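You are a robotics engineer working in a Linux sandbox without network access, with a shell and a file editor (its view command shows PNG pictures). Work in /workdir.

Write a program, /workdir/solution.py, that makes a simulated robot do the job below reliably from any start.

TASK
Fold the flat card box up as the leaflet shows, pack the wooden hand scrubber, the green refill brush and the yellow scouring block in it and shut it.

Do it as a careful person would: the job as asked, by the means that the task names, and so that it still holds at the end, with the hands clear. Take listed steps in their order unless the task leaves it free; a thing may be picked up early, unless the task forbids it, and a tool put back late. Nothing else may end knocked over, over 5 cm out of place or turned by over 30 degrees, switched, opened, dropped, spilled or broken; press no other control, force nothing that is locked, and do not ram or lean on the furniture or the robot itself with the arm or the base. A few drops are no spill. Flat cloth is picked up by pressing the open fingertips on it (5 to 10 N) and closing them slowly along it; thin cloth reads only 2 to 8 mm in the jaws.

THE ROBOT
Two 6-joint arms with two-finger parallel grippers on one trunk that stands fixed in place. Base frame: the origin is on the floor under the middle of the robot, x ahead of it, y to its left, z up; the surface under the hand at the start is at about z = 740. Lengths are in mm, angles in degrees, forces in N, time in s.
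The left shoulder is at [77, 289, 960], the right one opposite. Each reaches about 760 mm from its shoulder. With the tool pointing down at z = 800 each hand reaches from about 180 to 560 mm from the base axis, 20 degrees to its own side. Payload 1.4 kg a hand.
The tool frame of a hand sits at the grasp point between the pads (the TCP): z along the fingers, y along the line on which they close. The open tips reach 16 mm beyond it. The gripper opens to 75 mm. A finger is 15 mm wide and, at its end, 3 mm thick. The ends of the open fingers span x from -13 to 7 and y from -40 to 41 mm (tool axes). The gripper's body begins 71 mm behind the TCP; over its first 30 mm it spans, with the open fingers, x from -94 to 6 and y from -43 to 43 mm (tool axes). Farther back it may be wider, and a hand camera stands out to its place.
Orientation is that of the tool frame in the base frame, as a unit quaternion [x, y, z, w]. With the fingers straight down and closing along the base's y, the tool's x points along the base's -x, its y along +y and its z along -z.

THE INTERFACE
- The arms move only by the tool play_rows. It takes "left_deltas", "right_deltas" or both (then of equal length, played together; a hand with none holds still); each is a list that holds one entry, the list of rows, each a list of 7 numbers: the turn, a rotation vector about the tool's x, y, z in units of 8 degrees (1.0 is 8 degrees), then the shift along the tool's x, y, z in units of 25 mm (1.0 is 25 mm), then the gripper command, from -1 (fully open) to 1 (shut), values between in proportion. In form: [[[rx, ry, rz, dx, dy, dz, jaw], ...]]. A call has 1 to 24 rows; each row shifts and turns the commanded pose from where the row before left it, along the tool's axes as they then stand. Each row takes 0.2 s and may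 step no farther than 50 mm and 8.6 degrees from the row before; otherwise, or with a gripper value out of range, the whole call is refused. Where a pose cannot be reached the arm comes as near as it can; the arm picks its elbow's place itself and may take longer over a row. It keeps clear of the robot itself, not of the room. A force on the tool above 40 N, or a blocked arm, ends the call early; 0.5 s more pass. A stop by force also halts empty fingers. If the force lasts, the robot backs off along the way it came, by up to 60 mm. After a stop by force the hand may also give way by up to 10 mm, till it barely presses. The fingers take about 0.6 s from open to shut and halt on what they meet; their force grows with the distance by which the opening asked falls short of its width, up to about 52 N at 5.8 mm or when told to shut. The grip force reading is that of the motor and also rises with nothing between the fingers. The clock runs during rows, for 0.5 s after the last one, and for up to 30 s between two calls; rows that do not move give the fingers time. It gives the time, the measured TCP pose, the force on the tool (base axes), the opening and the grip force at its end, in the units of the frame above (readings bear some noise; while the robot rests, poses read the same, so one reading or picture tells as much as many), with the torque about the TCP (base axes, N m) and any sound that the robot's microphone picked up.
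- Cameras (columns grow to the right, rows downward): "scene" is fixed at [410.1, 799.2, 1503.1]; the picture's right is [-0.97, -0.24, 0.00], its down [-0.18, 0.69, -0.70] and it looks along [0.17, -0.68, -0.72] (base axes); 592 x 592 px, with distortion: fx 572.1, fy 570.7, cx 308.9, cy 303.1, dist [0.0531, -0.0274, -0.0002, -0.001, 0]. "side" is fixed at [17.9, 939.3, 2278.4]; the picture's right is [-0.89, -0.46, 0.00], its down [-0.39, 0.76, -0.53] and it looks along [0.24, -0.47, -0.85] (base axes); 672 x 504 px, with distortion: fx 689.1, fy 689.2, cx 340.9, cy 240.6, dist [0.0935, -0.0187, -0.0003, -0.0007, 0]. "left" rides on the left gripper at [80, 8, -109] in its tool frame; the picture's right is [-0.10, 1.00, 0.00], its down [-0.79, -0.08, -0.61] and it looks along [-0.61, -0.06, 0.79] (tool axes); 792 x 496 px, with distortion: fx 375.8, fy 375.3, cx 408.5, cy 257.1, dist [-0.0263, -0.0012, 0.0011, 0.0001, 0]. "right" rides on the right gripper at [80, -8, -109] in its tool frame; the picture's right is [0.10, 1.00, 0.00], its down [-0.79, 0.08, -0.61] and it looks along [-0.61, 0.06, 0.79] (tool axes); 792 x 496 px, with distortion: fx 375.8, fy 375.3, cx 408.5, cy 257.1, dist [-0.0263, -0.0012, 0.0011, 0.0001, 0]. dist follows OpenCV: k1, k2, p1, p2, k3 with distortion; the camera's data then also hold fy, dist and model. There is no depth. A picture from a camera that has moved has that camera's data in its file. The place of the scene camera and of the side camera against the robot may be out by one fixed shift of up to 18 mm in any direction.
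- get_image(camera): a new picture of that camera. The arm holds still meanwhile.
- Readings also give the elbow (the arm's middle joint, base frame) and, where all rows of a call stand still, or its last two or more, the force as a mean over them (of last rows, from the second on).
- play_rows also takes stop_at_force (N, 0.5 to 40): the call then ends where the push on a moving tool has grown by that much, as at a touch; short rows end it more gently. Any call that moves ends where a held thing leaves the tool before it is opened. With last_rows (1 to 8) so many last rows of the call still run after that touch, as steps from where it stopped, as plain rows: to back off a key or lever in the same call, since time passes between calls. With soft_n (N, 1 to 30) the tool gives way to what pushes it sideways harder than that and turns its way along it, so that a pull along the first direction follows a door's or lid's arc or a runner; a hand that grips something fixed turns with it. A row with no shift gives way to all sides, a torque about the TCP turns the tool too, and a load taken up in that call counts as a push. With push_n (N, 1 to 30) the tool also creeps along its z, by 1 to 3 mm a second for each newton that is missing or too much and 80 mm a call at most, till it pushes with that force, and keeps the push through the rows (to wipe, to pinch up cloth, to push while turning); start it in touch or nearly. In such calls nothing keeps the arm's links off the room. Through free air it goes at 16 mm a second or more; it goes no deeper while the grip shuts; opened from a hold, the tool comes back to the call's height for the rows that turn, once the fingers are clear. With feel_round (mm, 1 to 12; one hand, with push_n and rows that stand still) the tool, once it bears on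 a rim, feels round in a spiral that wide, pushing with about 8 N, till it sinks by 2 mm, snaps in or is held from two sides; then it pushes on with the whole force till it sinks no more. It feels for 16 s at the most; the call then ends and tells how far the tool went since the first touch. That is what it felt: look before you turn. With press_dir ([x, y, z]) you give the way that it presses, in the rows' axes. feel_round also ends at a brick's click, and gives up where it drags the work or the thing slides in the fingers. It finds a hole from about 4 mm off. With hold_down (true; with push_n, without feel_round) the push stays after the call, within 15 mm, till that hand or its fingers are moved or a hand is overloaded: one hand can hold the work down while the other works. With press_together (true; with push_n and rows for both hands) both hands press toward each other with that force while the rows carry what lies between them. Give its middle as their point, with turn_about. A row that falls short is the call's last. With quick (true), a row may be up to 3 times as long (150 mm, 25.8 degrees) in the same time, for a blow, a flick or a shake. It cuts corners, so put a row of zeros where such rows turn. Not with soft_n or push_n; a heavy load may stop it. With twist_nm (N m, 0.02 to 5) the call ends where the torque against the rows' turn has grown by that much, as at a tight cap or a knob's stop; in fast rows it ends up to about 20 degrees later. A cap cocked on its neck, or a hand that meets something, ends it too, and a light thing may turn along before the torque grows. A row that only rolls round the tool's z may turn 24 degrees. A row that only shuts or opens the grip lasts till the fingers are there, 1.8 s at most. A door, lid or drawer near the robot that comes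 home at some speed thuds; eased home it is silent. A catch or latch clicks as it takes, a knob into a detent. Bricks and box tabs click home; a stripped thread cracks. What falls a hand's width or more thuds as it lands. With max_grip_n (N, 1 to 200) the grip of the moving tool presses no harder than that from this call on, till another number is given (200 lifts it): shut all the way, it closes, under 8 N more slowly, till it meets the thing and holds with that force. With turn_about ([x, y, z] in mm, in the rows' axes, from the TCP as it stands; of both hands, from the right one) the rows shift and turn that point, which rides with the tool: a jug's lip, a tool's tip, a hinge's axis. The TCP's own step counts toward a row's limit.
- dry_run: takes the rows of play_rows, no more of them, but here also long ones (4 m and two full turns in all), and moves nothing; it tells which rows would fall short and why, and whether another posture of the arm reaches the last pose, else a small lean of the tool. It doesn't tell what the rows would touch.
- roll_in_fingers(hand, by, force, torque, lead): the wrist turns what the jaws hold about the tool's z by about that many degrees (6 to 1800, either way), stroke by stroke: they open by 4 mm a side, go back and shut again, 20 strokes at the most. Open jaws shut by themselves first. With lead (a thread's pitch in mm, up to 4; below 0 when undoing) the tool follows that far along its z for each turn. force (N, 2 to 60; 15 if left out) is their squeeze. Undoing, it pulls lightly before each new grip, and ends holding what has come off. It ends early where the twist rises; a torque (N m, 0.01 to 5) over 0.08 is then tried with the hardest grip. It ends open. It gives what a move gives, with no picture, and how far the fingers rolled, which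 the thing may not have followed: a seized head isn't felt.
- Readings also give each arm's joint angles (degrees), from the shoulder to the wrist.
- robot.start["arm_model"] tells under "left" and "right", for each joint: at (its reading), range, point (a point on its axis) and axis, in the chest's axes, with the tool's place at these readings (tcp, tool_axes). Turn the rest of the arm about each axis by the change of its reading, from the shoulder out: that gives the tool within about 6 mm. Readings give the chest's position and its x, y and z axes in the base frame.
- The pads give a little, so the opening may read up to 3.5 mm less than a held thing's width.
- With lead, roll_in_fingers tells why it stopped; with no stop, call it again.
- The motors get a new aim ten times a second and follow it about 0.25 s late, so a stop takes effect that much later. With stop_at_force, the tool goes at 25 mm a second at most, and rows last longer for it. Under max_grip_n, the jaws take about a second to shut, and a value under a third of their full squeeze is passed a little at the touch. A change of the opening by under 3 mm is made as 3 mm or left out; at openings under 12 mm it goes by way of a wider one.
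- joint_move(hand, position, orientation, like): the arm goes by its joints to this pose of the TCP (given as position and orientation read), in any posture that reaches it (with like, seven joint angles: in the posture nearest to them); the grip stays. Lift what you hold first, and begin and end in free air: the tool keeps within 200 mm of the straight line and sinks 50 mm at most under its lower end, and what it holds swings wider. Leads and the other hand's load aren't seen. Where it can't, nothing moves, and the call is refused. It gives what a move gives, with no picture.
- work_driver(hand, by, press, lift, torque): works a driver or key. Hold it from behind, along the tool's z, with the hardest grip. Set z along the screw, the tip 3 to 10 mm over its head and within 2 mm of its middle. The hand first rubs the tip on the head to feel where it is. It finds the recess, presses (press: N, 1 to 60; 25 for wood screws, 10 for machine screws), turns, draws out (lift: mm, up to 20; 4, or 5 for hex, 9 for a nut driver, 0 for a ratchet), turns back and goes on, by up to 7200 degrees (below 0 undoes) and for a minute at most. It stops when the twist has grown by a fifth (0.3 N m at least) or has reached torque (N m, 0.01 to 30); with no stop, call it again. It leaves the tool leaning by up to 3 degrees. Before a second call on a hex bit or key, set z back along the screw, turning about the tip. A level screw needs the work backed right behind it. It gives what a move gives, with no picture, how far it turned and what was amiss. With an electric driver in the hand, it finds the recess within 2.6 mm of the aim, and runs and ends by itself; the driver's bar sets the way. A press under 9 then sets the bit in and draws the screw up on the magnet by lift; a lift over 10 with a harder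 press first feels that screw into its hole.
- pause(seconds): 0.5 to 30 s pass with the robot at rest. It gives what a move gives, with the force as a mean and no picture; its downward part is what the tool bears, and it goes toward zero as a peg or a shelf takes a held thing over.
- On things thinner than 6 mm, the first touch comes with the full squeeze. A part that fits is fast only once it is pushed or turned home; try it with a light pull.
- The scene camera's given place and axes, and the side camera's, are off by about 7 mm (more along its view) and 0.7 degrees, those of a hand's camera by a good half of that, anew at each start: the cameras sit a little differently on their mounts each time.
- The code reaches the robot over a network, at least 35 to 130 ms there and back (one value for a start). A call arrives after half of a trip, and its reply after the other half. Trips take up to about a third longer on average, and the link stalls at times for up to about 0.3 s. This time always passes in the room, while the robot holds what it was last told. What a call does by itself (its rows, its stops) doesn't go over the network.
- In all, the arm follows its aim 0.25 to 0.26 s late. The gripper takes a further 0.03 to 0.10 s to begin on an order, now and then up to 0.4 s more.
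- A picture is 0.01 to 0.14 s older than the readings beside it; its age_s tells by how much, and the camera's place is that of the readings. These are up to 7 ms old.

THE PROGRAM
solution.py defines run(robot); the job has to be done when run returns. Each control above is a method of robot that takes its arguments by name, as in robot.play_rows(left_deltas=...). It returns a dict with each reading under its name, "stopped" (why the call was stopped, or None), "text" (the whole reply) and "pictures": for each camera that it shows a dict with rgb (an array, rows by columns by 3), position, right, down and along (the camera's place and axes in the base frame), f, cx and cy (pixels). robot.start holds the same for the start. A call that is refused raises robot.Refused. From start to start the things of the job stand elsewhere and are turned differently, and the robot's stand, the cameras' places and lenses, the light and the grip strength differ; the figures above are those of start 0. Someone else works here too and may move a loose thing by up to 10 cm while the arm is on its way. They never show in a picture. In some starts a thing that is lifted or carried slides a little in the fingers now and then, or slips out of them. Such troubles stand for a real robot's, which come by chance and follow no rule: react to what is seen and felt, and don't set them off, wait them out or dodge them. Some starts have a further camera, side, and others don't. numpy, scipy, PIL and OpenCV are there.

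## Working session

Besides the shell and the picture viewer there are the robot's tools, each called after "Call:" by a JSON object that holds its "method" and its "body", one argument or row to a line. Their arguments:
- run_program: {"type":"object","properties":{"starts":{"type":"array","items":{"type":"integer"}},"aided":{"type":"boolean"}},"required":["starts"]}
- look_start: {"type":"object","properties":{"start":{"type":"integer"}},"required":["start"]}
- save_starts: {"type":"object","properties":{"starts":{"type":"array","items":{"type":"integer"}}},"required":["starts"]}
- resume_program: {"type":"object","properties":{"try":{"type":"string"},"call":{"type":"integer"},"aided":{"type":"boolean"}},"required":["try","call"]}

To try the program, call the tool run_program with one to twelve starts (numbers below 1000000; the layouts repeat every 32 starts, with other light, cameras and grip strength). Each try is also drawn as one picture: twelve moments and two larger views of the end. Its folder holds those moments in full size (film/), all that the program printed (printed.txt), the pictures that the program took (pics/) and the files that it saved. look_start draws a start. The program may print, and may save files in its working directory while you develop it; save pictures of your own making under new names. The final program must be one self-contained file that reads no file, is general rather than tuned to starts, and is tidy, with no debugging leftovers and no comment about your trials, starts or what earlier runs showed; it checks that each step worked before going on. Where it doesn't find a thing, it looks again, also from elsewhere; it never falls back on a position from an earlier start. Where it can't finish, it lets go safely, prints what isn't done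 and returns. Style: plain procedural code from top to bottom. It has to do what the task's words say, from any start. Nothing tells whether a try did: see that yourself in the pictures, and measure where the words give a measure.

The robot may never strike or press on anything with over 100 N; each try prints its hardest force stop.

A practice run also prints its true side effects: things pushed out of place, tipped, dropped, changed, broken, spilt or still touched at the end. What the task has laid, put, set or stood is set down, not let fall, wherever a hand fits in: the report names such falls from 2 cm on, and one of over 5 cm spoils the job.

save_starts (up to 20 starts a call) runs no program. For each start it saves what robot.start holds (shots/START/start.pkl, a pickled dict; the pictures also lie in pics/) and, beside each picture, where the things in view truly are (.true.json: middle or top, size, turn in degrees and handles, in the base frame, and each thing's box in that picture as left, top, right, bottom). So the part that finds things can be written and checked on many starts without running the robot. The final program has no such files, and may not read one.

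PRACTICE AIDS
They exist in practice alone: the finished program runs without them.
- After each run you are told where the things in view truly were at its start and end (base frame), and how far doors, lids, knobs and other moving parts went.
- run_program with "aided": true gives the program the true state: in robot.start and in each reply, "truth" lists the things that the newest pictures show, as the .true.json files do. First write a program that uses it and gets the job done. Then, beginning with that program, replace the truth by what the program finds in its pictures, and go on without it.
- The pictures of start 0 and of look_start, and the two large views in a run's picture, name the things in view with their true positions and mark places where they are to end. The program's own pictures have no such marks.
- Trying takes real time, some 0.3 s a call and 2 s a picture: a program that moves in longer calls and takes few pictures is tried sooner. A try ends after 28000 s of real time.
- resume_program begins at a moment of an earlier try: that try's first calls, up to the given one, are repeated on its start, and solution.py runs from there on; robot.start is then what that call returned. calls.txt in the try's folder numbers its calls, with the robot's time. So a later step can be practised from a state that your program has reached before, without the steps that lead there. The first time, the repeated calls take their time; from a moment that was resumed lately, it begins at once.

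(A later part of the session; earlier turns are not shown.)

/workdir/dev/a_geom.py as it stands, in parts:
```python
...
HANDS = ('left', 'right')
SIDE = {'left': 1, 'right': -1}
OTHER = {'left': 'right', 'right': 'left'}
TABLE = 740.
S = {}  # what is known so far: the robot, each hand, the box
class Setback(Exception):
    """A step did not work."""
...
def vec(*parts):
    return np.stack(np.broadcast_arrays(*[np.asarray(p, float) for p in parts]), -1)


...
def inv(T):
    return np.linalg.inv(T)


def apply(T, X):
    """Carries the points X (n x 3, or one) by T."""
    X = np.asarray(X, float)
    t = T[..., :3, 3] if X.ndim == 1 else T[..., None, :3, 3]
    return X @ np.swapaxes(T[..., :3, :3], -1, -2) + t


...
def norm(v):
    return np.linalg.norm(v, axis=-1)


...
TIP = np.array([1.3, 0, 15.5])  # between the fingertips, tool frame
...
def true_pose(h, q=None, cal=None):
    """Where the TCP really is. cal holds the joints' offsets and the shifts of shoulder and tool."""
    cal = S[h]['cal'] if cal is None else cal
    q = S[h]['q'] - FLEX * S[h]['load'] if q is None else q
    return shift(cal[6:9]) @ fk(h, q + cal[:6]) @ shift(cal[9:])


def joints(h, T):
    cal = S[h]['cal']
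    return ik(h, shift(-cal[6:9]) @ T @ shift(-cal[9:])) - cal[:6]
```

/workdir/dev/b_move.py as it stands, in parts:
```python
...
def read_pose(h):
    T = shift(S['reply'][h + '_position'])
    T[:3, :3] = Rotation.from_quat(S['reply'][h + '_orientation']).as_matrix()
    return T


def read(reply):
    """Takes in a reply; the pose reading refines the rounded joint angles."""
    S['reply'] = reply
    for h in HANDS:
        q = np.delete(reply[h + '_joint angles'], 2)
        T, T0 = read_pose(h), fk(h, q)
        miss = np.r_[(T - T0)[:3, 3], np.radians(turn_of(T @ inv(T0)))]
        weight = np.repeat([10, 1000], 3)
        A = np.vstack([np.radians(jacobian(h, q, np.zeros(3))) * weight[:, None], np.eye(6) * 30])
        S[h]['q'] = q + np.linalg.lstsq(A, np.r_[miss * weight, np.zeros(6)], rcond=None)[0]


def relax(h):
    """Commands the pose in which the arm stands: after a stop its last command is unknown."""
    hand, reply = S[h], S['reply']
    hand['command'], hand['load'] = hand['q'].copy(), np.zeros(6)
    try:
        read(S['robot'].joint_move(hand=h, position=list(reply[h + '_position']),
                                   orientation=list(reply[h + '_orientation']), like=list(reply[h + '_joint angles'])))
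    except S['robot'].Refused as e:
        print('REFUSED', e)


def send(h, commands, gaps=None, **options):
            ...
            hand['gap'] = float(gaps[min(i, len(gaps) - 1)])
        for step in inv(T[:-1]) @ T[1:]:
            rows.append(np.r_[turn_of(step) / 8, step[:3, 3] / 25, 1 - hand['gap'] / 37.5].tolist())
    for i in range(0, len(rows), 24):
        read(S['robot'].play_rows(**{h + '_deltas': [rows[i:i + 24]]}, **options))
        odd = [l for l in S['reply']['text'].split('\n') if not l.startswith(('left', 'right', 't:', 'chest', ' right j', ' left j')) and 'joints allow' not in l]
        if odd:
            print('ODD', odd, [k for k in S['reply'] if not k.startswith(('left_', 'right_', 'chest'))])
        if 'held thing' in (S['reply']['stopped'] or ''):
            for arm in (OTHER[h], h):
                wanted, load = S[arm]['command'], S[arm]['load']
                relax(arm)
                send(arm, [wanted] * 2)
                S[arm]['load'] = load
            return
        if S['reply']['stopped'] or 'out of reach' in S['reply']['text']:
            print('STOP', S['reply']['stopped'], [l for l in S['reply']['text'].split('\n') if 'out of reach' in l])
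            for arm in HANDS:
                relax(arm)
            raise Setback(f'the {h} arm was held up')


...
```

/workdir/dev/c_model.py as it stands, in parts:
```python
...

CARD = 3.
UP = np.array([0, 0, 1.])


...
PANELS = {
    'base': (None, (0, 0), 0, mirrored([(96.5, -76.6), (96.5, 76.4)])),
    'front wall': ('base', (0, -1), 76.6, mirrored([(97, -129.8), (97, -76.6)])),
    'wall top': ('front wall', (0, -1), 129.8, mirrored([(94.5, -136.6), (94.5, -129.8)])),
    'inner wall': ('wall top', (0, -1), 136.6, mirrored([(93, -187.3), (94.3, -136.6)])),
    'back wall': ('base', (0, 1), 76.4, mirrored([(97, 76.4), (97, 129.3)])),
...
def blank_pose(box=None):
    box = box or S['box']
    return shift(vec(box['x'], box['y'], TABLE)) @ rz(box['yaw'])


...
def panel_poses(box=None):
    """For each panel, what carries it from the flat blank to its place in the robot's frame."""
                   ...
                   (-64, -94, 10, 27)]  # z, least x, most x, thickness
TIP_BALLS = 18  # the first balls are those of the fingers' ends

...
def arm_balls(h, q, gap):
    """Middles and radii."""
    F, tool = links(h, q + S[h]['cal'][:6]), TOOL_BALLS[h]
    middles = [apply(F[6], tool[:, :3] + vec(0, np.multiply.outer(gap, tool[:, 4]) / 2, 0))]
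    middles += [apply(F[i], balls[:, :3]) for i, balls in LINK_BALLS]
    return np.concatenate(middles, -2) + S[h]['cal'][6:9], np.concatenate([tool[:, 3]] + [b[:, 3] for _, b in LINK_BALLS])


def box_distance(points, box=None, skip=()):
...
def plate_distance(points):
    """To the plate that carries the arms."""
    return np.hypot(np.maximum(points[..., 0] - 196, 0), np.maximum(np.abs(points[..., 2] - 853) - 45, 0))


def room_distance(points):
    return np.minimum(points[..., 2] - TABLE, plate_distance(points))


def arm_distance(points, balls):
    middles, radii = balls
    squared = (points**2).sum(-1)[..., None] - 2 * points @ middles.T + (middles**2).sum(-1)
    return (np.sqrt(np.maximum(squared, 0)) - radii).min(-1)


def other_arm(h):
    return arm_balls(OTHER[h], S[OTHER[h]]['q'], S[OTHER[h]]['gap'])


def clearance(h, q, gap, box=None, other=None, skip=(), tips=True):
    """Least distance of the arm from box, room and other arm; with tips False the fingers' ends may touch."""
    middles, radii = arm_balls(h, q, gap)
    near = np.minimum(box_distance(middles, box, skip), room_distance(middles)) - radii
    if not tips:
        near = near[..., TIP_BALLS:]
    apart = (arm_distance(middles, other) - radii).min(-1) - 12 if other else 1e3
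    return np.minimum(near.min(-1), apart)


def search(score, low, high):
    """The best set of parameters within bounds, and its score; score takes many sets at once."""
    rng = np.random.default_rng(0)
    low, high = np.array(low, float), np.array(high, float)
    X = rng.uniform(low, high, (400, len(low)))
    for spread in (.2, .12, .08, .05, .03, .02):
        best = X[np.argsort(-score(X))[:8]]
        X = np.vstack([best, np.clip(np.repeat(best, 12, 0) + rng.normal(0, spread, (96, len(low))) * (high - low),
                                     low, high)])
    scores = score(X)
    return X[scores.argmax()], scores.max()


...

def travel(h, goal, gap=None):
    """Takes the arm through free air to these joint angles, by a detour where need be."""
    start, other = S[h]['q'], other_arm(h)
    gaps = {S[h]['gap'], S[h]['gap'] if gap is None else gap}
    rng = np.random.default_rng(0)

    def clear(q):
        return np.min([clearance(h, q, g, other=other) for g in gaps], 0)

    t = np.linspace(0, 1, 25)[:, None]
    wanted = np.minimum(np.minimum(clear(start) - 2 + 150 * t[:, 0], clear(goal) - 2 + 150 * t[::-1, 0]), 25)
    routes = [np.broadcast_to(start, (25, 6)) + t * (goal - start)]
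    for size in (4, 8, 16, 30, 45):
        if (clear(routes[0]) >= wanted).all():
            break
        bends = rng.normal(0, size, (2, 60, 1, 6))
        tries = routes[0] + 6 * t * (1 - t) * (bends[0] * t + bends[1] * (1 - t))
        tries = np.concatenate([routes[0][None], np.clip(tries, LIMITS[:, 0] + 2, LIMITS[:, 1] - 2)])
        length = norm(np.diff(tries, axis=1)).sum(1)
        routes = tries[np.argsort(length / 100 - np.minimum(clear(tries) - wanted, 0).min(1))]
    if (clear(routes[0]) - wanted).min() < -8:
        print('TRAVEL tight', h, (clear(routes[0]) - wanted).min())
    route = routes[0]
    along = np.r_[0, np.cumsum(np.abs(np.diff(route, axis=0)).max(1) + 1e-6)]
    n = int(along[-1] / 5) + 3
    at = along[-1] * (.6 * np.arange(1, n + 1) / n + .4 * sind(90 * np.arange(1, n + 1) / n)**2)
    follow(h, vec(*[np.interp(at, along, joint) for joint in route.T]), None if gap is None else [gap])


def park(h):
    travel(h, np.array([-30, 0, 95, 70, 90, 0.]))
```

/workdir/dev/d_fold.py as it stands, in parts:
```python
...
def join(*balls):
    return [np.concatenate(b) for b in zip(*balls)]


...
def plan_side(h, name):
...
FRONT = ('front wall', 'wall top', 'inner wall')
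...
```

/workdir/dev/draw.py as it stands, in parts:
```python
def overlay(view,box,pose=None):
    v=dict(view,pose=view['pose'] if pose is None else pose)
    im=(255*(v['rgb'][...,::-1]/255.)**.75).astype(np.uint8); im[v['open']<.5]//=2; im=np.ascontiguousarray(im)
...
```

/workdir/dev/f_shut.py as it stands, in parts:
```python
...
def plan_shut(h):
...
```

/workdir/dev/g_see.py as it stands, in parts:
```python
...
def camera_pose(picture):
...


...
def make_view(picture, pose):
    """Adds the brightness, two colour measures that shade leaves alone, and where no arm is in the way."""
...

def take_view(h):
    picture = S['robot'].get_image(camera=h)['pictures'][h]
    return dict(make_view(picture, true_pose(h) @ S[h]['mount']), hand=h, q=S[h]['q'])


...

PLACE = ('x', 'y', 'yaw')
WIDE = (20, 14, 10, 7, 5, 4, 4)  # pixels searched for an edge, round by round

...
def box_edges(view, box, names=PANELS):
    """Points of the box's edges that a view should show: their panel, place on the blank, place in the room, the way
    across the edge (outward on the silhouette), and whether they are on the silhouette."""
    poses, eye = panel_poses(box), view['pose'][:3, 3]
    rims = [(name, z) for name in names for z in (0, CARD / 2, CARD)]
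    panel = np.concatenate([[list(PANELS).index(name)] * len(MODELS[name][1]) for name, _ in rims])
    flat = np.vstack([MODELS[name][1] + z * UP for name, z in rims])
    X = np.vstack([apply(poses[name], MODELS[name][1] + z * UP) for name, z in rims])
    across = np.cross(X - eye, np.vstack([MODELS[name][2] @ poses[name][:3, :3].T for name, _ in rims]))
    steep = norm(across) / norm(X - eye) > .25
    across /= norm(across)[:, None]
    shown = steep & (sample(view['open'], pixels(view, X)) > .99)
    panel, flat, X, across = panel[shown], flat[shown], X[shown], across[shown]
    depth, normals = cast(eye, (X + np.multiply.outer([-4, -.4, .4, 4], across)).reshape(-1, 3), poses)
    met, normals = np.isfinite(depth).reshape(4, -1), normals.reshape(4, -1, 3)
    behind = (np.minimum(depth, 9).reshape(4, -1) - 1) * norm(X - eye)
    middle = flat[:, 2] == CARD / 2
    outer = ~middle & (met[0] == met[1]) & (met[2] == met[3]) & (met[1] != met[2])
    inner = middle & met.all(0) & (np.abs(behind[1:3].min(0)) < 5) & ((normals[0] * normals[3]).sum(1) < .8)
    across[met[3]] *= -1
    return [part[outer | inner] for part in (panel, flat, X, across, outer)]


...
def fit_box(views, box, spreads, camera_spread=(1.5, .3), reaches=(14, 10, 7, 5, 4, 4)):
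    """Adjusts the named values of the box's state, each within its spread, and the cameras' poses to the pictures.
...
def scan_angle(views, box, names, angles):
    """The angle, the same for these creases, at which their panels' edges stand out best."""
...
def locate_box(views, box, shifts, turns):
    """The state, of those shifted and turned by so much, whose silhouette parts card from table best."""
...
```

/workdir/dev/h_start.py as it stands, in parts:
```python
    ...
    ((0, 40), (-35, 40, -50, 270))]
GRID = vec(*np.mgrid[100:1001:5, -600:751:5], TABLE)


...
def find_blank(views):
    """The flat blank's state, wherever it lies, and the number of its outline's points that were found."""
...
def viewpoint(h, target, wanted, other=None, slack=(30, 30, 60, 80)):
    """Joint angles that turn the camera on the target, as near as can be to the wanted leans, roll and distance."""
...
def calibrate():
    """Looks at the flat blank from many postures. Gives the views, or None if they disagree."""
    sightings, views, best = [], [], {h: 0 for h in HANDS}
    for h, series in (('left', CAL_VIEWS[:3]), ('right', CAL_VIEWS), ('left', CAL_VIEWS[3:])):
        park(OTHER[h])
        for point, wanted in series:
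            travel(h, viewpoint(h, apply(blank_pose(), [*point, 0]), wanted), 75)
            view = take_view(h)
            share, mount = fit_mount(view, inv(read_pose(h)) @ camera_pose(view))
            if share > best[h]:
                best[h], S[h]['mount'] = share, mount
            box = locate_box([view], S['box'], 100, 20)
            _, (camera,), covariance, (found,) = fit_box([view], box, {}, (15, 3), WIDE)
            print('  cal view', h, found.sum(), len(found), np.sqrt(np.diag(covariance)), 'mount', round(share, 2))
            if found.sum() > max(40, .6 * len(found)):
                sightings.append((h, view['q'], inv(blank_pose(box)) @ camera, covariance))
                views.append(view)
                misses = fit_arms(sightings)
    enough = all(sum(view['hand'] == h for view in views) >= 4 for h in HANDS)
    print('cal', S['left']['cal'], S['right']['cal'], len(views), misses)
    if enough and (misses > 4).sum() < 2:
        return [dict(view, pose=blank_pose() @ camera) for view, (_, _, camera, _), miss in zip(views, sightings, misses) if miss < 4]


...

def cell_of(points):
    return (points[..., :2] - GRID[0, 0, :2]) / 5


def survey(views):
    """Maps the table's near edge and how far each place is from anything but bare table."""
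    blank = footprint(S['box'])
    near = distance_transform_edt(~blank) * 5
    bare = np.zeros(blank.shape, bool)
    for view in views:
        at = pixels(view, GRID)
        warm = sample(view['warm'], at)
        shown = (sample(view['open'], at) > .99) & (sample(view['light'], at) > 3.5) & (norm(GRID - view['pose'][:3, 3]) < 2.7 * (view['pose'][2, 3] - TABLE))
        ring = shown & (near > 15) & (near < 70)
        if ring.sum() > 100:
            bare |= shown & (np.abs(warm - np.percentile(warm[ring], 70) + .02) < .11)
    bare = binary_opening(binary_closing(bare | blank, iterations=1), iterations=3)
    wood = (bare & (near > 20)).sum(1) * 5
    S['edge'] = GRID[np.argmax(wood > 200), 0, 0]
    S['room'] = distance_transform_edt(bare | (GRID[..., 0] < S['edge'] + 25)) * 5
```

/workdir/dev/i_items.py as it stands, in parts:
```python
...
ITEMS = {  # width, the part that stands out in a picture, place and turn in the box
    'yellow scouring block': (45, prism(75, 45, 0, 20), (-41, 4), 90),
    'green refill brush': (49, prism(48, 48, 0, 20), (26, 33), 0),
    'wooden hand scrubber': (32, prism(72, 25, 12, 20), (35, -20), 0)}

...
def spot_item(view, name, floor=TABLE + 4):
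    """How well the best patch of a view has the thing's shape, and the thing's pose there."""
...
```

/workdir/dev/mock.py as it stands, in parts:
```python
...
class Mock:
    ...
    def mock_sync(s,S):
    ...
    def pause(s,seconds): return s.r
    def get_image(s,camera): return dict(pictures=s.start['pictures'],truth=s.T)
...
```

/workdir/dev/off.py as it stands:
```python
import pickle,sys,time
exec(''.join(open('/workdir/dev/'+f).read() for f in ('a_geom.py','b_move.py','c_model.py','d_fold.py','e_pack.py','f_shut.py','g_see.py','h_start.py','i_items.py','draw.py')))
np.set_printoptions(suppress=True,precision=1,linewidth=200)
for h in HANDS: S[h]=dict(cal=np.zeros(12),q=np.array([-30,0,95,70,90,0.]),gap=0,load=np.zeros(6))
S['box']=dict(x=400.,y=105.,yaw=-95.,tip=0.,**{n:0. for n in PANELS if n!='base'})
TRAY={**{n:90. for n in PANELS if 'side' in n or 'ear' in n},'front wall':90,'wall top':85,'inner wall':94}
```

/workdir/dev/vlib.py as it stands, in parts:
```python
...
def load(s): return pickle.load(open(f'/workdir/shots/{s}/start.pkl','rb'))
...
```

```bash
cd /workdir/dev && sed -i 's/prism(72, 25, 12, 20)/prism(70, 24, 14, 20)/' i_items.py && grep -h "^==" ../runs/02[89]*/log.txt ../runs/03[17]*/log.txt ../runs/04[0578]*/log.txt; cat > maps.py <<'E'
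exec(open('/workdir/dev/off.py').read())
import itertools,builtins
print=lambda *a,**k:None
F={n:0. for n in PANELS if n!='base'}
SID={'left side':88,'right side':88,**{n:-15 for n in PANELS if 'ear' in n}}
def val(plan,name,st,hands=HANDS):
    S['box']=dict(F,tip=0,**st); return max((plan(h,name)[0],h[0]) for h in hands)
def out(*a): builtins.print(*a,flush=True)
if sys.argv[1]=='A':
  for yaw in (-120,-105,-90,-75,-60):
    for x in (350,400,450):
      o=''
      for y in (100,180,260):
        p=dict(x=x,y=y,yaw=yaw)
        r=[val(plan_side,h+' side',p) for h in HANDS]+[val(plan_ear,h+' '+e+' ear',dict(SID,**p)) for h in HANDS for e in ('front','back')]
        o+=' | '+' '.join('%3.0f%s'%(-10*max(v,-9.9),h) for v,h in r)
      out(yaw,x,o)
else:
  for yaw in (-45,-30,-15,0,15,30):
    for x in (350,400,450):
      out('front',yaw,x,' '.join('%3.0f%s'%(-10*max(v,-9.9),h) for y in (60,130,200,270) for v,h in [val(plan_front,'front wall',dict(TRAY,x=x,y=y,yaw=yaw,**dict.fromkeys(FRONT,0)))]))
  for yaw in (-110,-90,-70):
    for x in (260,300,340,380):
      o=''
      for y in (60,130,200,270):
        S['box']=dict(F,**TRAY); S['box'].update(x=x,y=y,yaw=yaw,tip=34,**{'back wall':34})
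        o+=' | '+' '.join('%3.0f%s'%(-10*max(v,-9.9),h) for s in HANDS for v,h in [max((plan_side(g,s+' lid wing')[0],g[0]) for g in HANDS)])
      out('wing',yaw,x,o)
  for yaw in (-30,-15,0,15):
    for x in (350,390,430):
      o=''
      for y in (60,130,200):
        p=dict(TRAY,x=x,y=y,yaw=yaw,**{'left lid wing':90,'right lid wing':90,'back wall':33})
        a=val(plan_flap,'lid flap',p,['left'])[0]; S['box'].update({'back wall':39,'lid':30,'lid flap':45})
        o+=' | %3.0f %3.0f'%(-10*max(a,-9.9),-10*max(plan_shut('left')[0],-9.9))
      out('flap/shut',yaw,x,o)
E
(OPENBLAS_NUM_THREADS=1 python3 maps.py A > /tmp/mA.txt 2>&1 &); OPENBLAS_NUM_THREADS=1 timeout 560 python3 maps.py B > /tmp/mB.txt 2>&1; cat /tmp/mA.txt /tmp/mB.txt
```

```text
== left side left -0.2
== right side right -0.41
== left front ear left -0.56
== left back ear left -0.35
== right front ear right -0.63
== right back ear right -0.33
== left side left -0.28
== right side right -0.43
== front wall right -0.85
== front wall right -0.21
== front wall right -0.24
== left lid wing left -0.41
== right lid wing right -0.48
== right lid wing right -0.48
== lid flap left -0.5
-120 350  |   3l   4r   5l   7l  48r   5r |   3l   4r   7l   7l  51r   3r |   4l   4r   8l  12l  52r  22l
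-120 400  |   4l   4r   6l  11l  21r   4r |   4l   4r   7l  13l  23l   7r |   5l   4r  10l  19l  25l  23l
-120 450  |   4l   3r   6l  21l   6r   7r |   5l   3r   8l  21l  12l  17r |   8l   4r  11l  28l  14l  23l
-105 350  |   3l   3r  11l   4l  40l   6r |   4l   4r  12l   4l  38r   8r |   5l   4r  12l   7l  38r  21l
-105 400  |   3l   3r   9l   4l  13r   6r |   4l   3r   8l  15l  16r  14r |   5l   4r  14l  11l  15l  13l
-105 450  |   3l   3r   8l  12l   5r  10r |   4l   3r  10l  14l   6r  21r |   7l   4r  22l  21l  25l  23l
-90 350  |   3l   4r  18l   5l  24r  10r |   4l   4r  21l   4l  23r   9r |   5l   4r  24l   6l  24r  17l
-90 400  |   2l   3r  11l   3l   5r   9r |   3l   3r   8l   7l   6r  19r |   5l   4r  11l   7l   9r  16l
-90 450  |   3l   3r   9l   6l   7r  15r |   3l   4r   9l   8l   5r  26l |   5l   6r  23l  11l   7r  22l
-75 350  |   2l   3r  42l   3l  14r   9r |   3l   4r  39l   5l  14r  17r |   4l   4r  42l   8l   9r  15l
-75 400  |   2l   4r  14l   4l   5r  13r |   3l   4r  18l   4l   6r  23l |   4l   4r  19l   5l   4r  20l
-75 450  |   3l   4r  15l   5l   6r  24r |   3l   5r  14l   4l   6r  30l |   5l  15l  22l   6l   6r  24l
front -45 350  59r  59r  60r  77l
front -45 400  50r  50r  63r  74l
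front -45 450   5r  12r  33l  36l
front -30 350  49r  49r  50r  82l
front -30 400   4r   6r  46l  34l
front -30 450   4r   5r  31l  35l
front -15 350   3r   3r  11r  32l
front -15 400   3r   3r  16r  32l
front -15 450   3r   4r  35l  31l
front 0 350   2r   2r   4r  34l
front 0 400   2r   3r  33r  35l
front 0 450   3r   4r  40r  56l
front 15 350   2r   3r   4r  47r
front 15 400   2r   3r  55r  55r
front 15 450   3r   9r  73r  79r
front 30 350   6r   4r  10r  72l
front 30 400   7r   4r  70r  87r
front 30 450  36r  55r  99r  93r
wing -110 260  |   4l   3r |   5l   3r |   5l   3r |   6l   6r
wing -110 300  |   5l   3r |   5l   3r |   6l   4r |   8l   7r
wing -110 340  |  11l   4r |   7l   4r |   8l   6r |  33l  12r
wing -110 380  |  81l   4r |  71l   5r |  87l  23r |  78l  17r
wing -90 260  |   3l   4r |   4l   5r |   5l   6r |   8l  25l
wing -90 300  |   4l   4r |   4l   5r |   6l  26l |  14l  26l
wing -90 340  |   5l   7r |   6l  18r |  10l  49r |  16l  30l
wing -90 380  |   7l  32r |  10l  63r |  19l  54r |  42l  97r
wing -70 260  |   3l   5r |   4l  36r |   8l  20l |  24l  27l
wing -70 300  |   4l  29r |   6l  58l |  14l  69l |  30l  27l
wing -70 340  |   5l  92r |   9l  83r |  23l  76l |  49l  94l
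wing -70 380  |   7l  96r |  15l  85r |  31l  93l |  99l  99l
flap/shut -30 350  |   4  11 |  27  18 |  52  41
flap/shut -30 390  |   7  14 |  49  30 |  59  55
flap/shut -30 430  |  13  23 |  62  73 |  74  63
flap/shut -15 350  |   5   9 |   4  10 |  18  15
flap/shut -15 390  |   5   9 |   5  11 |  22  17
flap/shut -15 430  |   5  10 |   5  11 |  31  22
flap/shut 0 350  |   7   9 |   6   9 |   6  10
flap/shut 0 390  |   8   9 |   7   9 |   7  10
flap/shut 0 430  |   8   9 |   8   9 |   7  11
flap/shut 15 350  |  38  10 |  21  10 |  23  10
flap/shut 15 390  |  31   9 |  14   9 |  11  10
flap/shut 15 430  |  10   9 |   9  10 |   7  10
```

```bash
cd /workdir/dev
python3 - <<'E'
s=open('c_model.py').read()
a=s.index("def room_distance"); b=s.index("def arm_distance")
s=s[:a]+'''def cell_of(points):
    return (points[..., :2] - GRID[0, 0, :2]) / 5


def room_distance(points):
    """To the plate and to what stands on the table."""
    i, j = np.moveaxis(np.clip(cell_of(points) + .5, 0, np.array(GRID.shape[:2]) - 1).astype(int), -1, 0)
    least = plate_distance(points)
    for height, beside in S['clutter']:
        least = np.minimum(least, np.hypot(beside[i, j], np.maximum(points[..., 2] - TABLE - height, 0)))
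    return least


'''+s[b:]
s=s.replace('''    near = np.minimum(box_distance(middles, box, skip), room_distance(middles)) - radii
    if not tips:
        near = near[..., TIP_BALLS:]
    apart = (arm_distance(middles, other) - radii).min(-1) - 12 if other else 1e3
    return np.minimum(near.min(-1), apart)
''','''    near = np.minimum(box_distance(middles, box, skip), middles[..., 2] - TABLE)
    near[..., :0 if tips else TIP_BALLS] = 1e3
    apart = arm_distance(middles, other) - 12 if other else 1e3
    return (np.minimum(np.minimum(near, room_distance(middles)), apart) - radii).min(-1)
''')
s=s.replace("TIP_BALLS = 18","GRID = vec(*np.mgrid[100:1001:5, -600:751:5], TABLE)  # places on the table\nTIP_BALLS = 18")
s=s.replace('''    start, other = S[h]['q'], other_arm(h)
''','''    middles, radii = arm_balls(h, goal, 75)
    if 'holds' not in S[OTHER[h]] and (arm_distance(middles, other_arm(h)) - radii).min() < 45:
        park(OTHER[h])
    start, other = S[h]['q'], other_arm(h)
''')
s=s.replace("print('TRAVEL tight'","debug('TRAVEL tight'")
s=s.replace('''    travel(h, np.array([-30, 0, 95, 70, 90, 0.]))''','''    if np.abs(S[h]['q'] - PARKED).max() > 4:
        travel(h, PARKED)''')
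s=s.replace("def travel(h,","PARKED = np.array([-30, 0, 95, 70, 90, 0.])\n\n\ndef travel(h,")
s=s.replace("CARD = 3.\n","CARD = 3.\nPLACE = ('x', 'y', 'yaw')\n")
s=s.replace("def search(score, low, high):",'''RIM = {name: np.array([(*X, 0) for a, b in zip(outline, np.roll(outline, 1, 0))
                       for X in np.linspace(a, b, int(norm(b - a) / 40) + 1, endpoint=False)])
       for name, (*_, outline) in PANELS.items()}


def box_room(box):
    """How far the box is from anything in the room."""
    return np.min([room_distance(apply(T, RIM[name])).min(-1) for name, T in panel_poses(box).items()], 0)


def search(score, low, high):''')
open('c_model.py','w').write(s)

s=open('g_see.py').read()
s=s.replace("PLACE = ('x', 'y', 'yaw')\n","")
s=s.replace('''    outer = ~middle & (met[0] == met[1])''','''    on_table = eye[0] + (X[:, 0] - eye[0]) * (eye[2] - TABLE) / np.maximum(eye[2] - X[:, 2], 1) > S['edge'] + 5
    outer = ~middle & on_table & (met[0] == met[1])''')
s=s.replace('''    picture = S['robot'].get_image(camera=h)['pictures'][h]
''','''    picture = take_picture(h)
''')
s=s.replace("def take_view(h):",'''def take_picture(camera):
    reply = S['robot'].get_image(camera=camera)
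    listen(reply)
    return reply['pictures'][camera]


def take_view(h):''')
open('g_see.py','w').write(s)

s=open('h_start.py').read()
s=s.replace("GRID = vec(*np.mgrid[100:1001:5, -600:751:5], TABLE)\n","")
s=s.replace('''def cell_of(points):
    return (points[..., :2] - GRID[0, 0, :2]) / 5


''','')
s=s.replace("print('","debug('").replace("locate_box([view], S['box'], 100, 20)","locate_box([view], S['box'], 100, 30)")
s=s.replace('''    S['room'] = distance_transform_edt(bare | (GRID[..., 0] < S['edge'] + 25)) * 5
''','''    bare |= GRID[..., 0] < S['edge'] + 25
    low = np.min([norm(GRID - S[name][:3, 3]) for name in ITEMS], 0) < 140
    S['clutter'] = [(26, distance_transform_edt(bare) * 5), (60, distance_transform_edt(bare | low) * 5)]


def start_up(robot):
    S.update(robot=robot, clicks=0, clutter=[], edge=0, loose=set(), overfolded={}, packed=[])
    for h in HANDS:
        S[h] = dict(cal=np.zeros(12), load=np.zeros(6), gap=75)
    read(robot.start)
    pictures = robot.start['pictures']
    for h in HANDS:
        S[h].update(command=S[h]['q'], mount=inv(read_pose(h)) @ camera_pose(pictures[h]))
    views = [make_view(pictures[camera], camera_pose(pictures[camera])) for camera in ('scene', 'left')]
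    for _ in range(3):
        S['box'], found = find_blank(views)
        debug('blank', found, [round(S['box'][key]) for key in PLACE])
        views = found > 120 and calibrate()
        if views:
            break
        for h in HANDS:
            travel(h, viewpoint(h, (430, 100 * SIDE[h], TABLE), (-10, 25, 0, 380), other_arm(h)))
        scene = take_picture('scene')
        views = [make_view(scene, camera_pose(scene)), take_view('left'), take_view('right')]
    else:
        raise Setback('the flat box was not found')
    for name in ITEMS:
        views += find_item(name, views)
    scene = take_picture('scene')
    survey(views + [make_view(scene, camera_pose(scene))])
''')
open('h_start.py','w').write(s)

s=open('i_items.py').read()
s+='''

def find_item(name, views=()):
    """Finds a thing in these views, or else in new ones from more and more places. Gives the new views."""
    middle = S[name][:3, 3] if name in S else (420, -150, TABLE)
    places = [(middle, (-15, 10, 0, 260)), (middle, (-20, 25, 60, 380)), ((300, -200, TABLE), (10, 10, -50, 330)),
              ((560, -150, TABLE), (-30, 10, 0, 350)), ((420, 100, TABLE), (-10, 30, 0, 350))]
    new = []
    while True:
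        spots = [spot_item(view, name) for view in (new[-1:] or views) if view['hand'] == 'right']
        share, pose = max(spots, key=lambda spot: spot[0], default=(0, None))
        debug('spot', name, round(share, 2), share and pose[:2, 3])
        if share > .8:
            S[name] = pose
            return new
        if not places:
            raise Setback(f'the {name} was not found')
        travel('right', viewpoint('right', *places.pop(0), other_arm('right')), 0)
        new.append(take_view('right'))
'''
open('i_items.py','w').write(s)

s=open('b_move.py').read()
s=s.replace('''def read(reply):
    """Takes in a reply; the pose reading refines the rounded joint angles."""
    S['reply'] = reply
''','''def listen(reply):
    S['clicks'] += str(reply.get('heard')).count('click')


def read(reply):
    """Takes in a reply; the pose reading refines the rounded joint angles."""
    S['reply'] = reply
    listen(reply)
''')
a=s.index("        odd = ["); b=s.index("        if 'held thing'")
s=s[:a]+"        debug_reply()\n"+s[b:]
s=s.replace("            print('STOP', S['reply']['stopped'], [l for l in S['reply']['text'].split('\\n') if 'out of reach' in l])\n","")
s=s.replace('''    except S['robot'].Refused as e:
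        print('REFUSED', e)
''','''    except S['robot'].Refused:
        debug('REFUSED')
        read(S['robot'].pause(seconds=.5))
''')
open('b_move.py','w').write(s)
E
cat > j_look.py <<'E'


# ---------------------------------------------------------------- keeping track of the box

LOOKS = [(-10, 30, 0, 340), (-30, 15, 50, 400), (10, 40, -50, 400)]


def box_middle():
    return np.mean([apply(T, RIM[name]).mean(0) for name, T in panel_poses().items()], 0)


def share_found(found):
    return sum(f.sum() for f in found) / (sum(len(f) for f in found) + 1)


def track(views, box, worked):
    """Fits the box to the views; the creases just worked are searched over their whole range."""
    place = dict(x=12, y=12, yaw=5)
    box = fit_box(views, box, place, reaches=(20, 14, 10, 7))[0]
    for names, angles in worked:
        box.update(dict.fromkeys(names, scan_angle(views, box, names, angles)))
    loose = {name: 5 for name in sorted(S['loose']) if box[name] != 0}
    box, _, _, found = fit_box(views, box, {**place, **loose}, reaches=(10, 7, 5, 4, 4))
    if box['tip']:
        box['tip'] = box['back wall'] = (box['tip'] + box['back wall']) / 2
    return box, share_found(found)


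def look(worked=()):
    """Finds the box anew with both hands' cameras, from other places if need be."""
    S['loose'].update(name for names, _ in worked for name in names)
    for wanted in LOOKS:
        for h in HANDS:
            travel(h, viewpoint(h, box_middle(), wanted, other_arm(h)), 0)
        views = [take_view(h) for h in HANDS]
        debug_views(views, worked)
        box, share = track(views, S['box'], worked)
        if share < .7:
            box, share = max((box, share), track(views, locate_box(views, S['box'], 125, 40), worked), key=lambda pair: pair[1])
        debug_box('look %.2f' % share, box)
        if share > .55:
            S['box'] = box
            return
    raise Setback('the box is not to be seen as it should be')


def approach(h, T, gap):
    """Goes to a pose near the box and makes sure from there that the box is where it was."""
    travel(h, joints(h, T), gap)
    view = take_view(h)
    box, _, _, (found,) = fit_box([view], S['box'], dict(x=4, y=4, yaw=2))
    debug_views([view], None)
    debug_box('glance %s %d/%d' % (h, found.sum(), len(found)), box, False)
    if len(found) > 25 and found.mean() < .3 or norm((blank_pose(box) - blank_pose())[:3, 3]) > 12:
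        raise Setback('the box has moved')
    S['box'] = box
E
cat > harness.py <<'E'

import os, pickle, time, builtins
np.set_printoptions(suppress=True, linewidth=200, precision=1)
MOCK = os.getcwd() == '/tmp/mock'; T0 = time.time(); TRUTH = {}; COUNT = [0]
def debug(*a, **k):
    if MOCK: return builtins.print(*a, **k)
    with open('log.txt', 'a') as f: builtins.print(*a, **k, file=f)
def print(*a): debug('PRINT', *a)
def debug_reply():
    r = S['reply']
    if r.get('heard') or r['stopped'] or 'out of reach' in r['text']:
        debug('  ODD', r.get('heard'), r['stopped'], [l[:150] for l in r['text'].split('\n') if 'out of reach' in l])
def take_picture(camera):
    g = S['robot'].get_image(camera=camera); listen(g)
    if TRUTH.get('t') != S['reply']['t']: TRUTH.clear()
    TRUTH.update({t['name']: t for t in g.get('truth', [])}, t=S['reply']['t'])
    return g['pictures'][camera]
def saved(): return {k: v for k, v in S.items() if k not in ('robot', 'reply')}
def checkpoint(name):
    r = S['robot'].pause(seconds=.5); read(r)
    pickle.dump(saved(), open(f'ck_{name}.pkl', 'wb')); debug('CHECKPOINT', name, r['t'], 'real %.0f' % (time.time() - T0))
def restore(robot, path):
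    S.update(pickle.load(open('/workdir/runs/' + path, 'rb'))); S['robot'] = robot
    if MOCK: robot.mock_sync(S)
    read(robot.start)
SHORT = {'left side':'LS','right side':'RS','left front ear':'LF','right front ear':'RF','left back ear':'LB','right back ear':'RB','front wall':'FW','wall top':'WT','inner wall':'IW','back wall':'BW','lid':'LID','lid flap':'FL','left lid wing':'LW','right lid wing':'RW'}
def true_box(T, box):
    now = {n: T['flat card box ' + n]['now'] for n in SHORT if 'flat card box ' + n in T}
    seen = {n: T[k]['centre'] for n in PANELS for k in ['flat card box' + (' ' + n) * (n != 'base')] if k in T}
    if len(seen) < 3: return None, now
    K = PLACE + ('tip',) * bool(box['tip']); x0 = np.array([box[k] for k in K], float)
    def f(x):
        Ps = panel_poses({**box, **now, **dict(zip(K, x))})
        return np.concatenate([apply(Ps[n], [*(np.min(PANELS[n][3], 0) + np.max(PANELS[n][3], 0)) / 2, 1.5]) - c for n, c in seen.items()] + [(x - x0) * .01])
    return dict(zip(K, least_squares(f, x0, loss='soft_l1').x)), now
def debug_box(tag, box, angles=True):
    p, now = true_box(TRUTH, box)
    o = '  #%d %s at %.0f %.0f %.0f' % (COUNT[0], tag, *[box[k] for k in PLACE])
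    if p: o += ' err %s' % np.array([box[k] - p[k] for k in p])
    if angles: o += ' ' + ' '.join('%s=%.0f' % (SHORT[n], box[n]) + ('(%.0f)' % now[n] if n in now and abs(now[n] - box[n]) > 2.5 else '') for n in SHORT if abs(box[n]) > .5 or abs(now.get(n, 0)) > 2.5)
    debug(o)
def debug_views(views, worked):
    COUNT[0] += 1
    if MOCK: return
    V = [dict({k: x for k, x in v.items() if k not in ('rgb', 'light', 'warm', 'tone', 'open')}, png=cv2.imencode('.png', v['rgb'])[1]) for v in views]
    pickle.dump(dict(S={k: v for k, v in saved().items() if k != 'clutter'}, views=V, worked=worked, truth=dict(TRUTH)), open('v%03d.pkl' % COUNT[0], 'wb'))
def show(tag, h=None, tip=TIP, cam=None):
    o = '    ' + tag
    if cam and not MOCK:
        pic = take_picture(cam); COUNT[0] += 1
        cv2.imwrite('s%03d_%s.png' % (COUNT[0], tag.split()[0]), pic['rgb'][..., ::-1])
        p, now = true_box(TRUTH, S['box'])
        if p: o += ' err %s' % np.array([S['box'][k] - p[k] for k in p])
        o += ' ' + ' '.join('%s=%.0f' % (SHORT[n], v) for n, v in now.items() if abs(v - S['box'][n]) > 2.5)
    if h: o += ' tip %s F %s' % (apply(inv(blank_pose()) @ true_pose(h), tip).round(1), (blank_pose()[:3, :3].T @ np.array(S['reply'][h + '_wrist_force'])).round(0))
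    debug(o)
E
```

```text
(no output)
```

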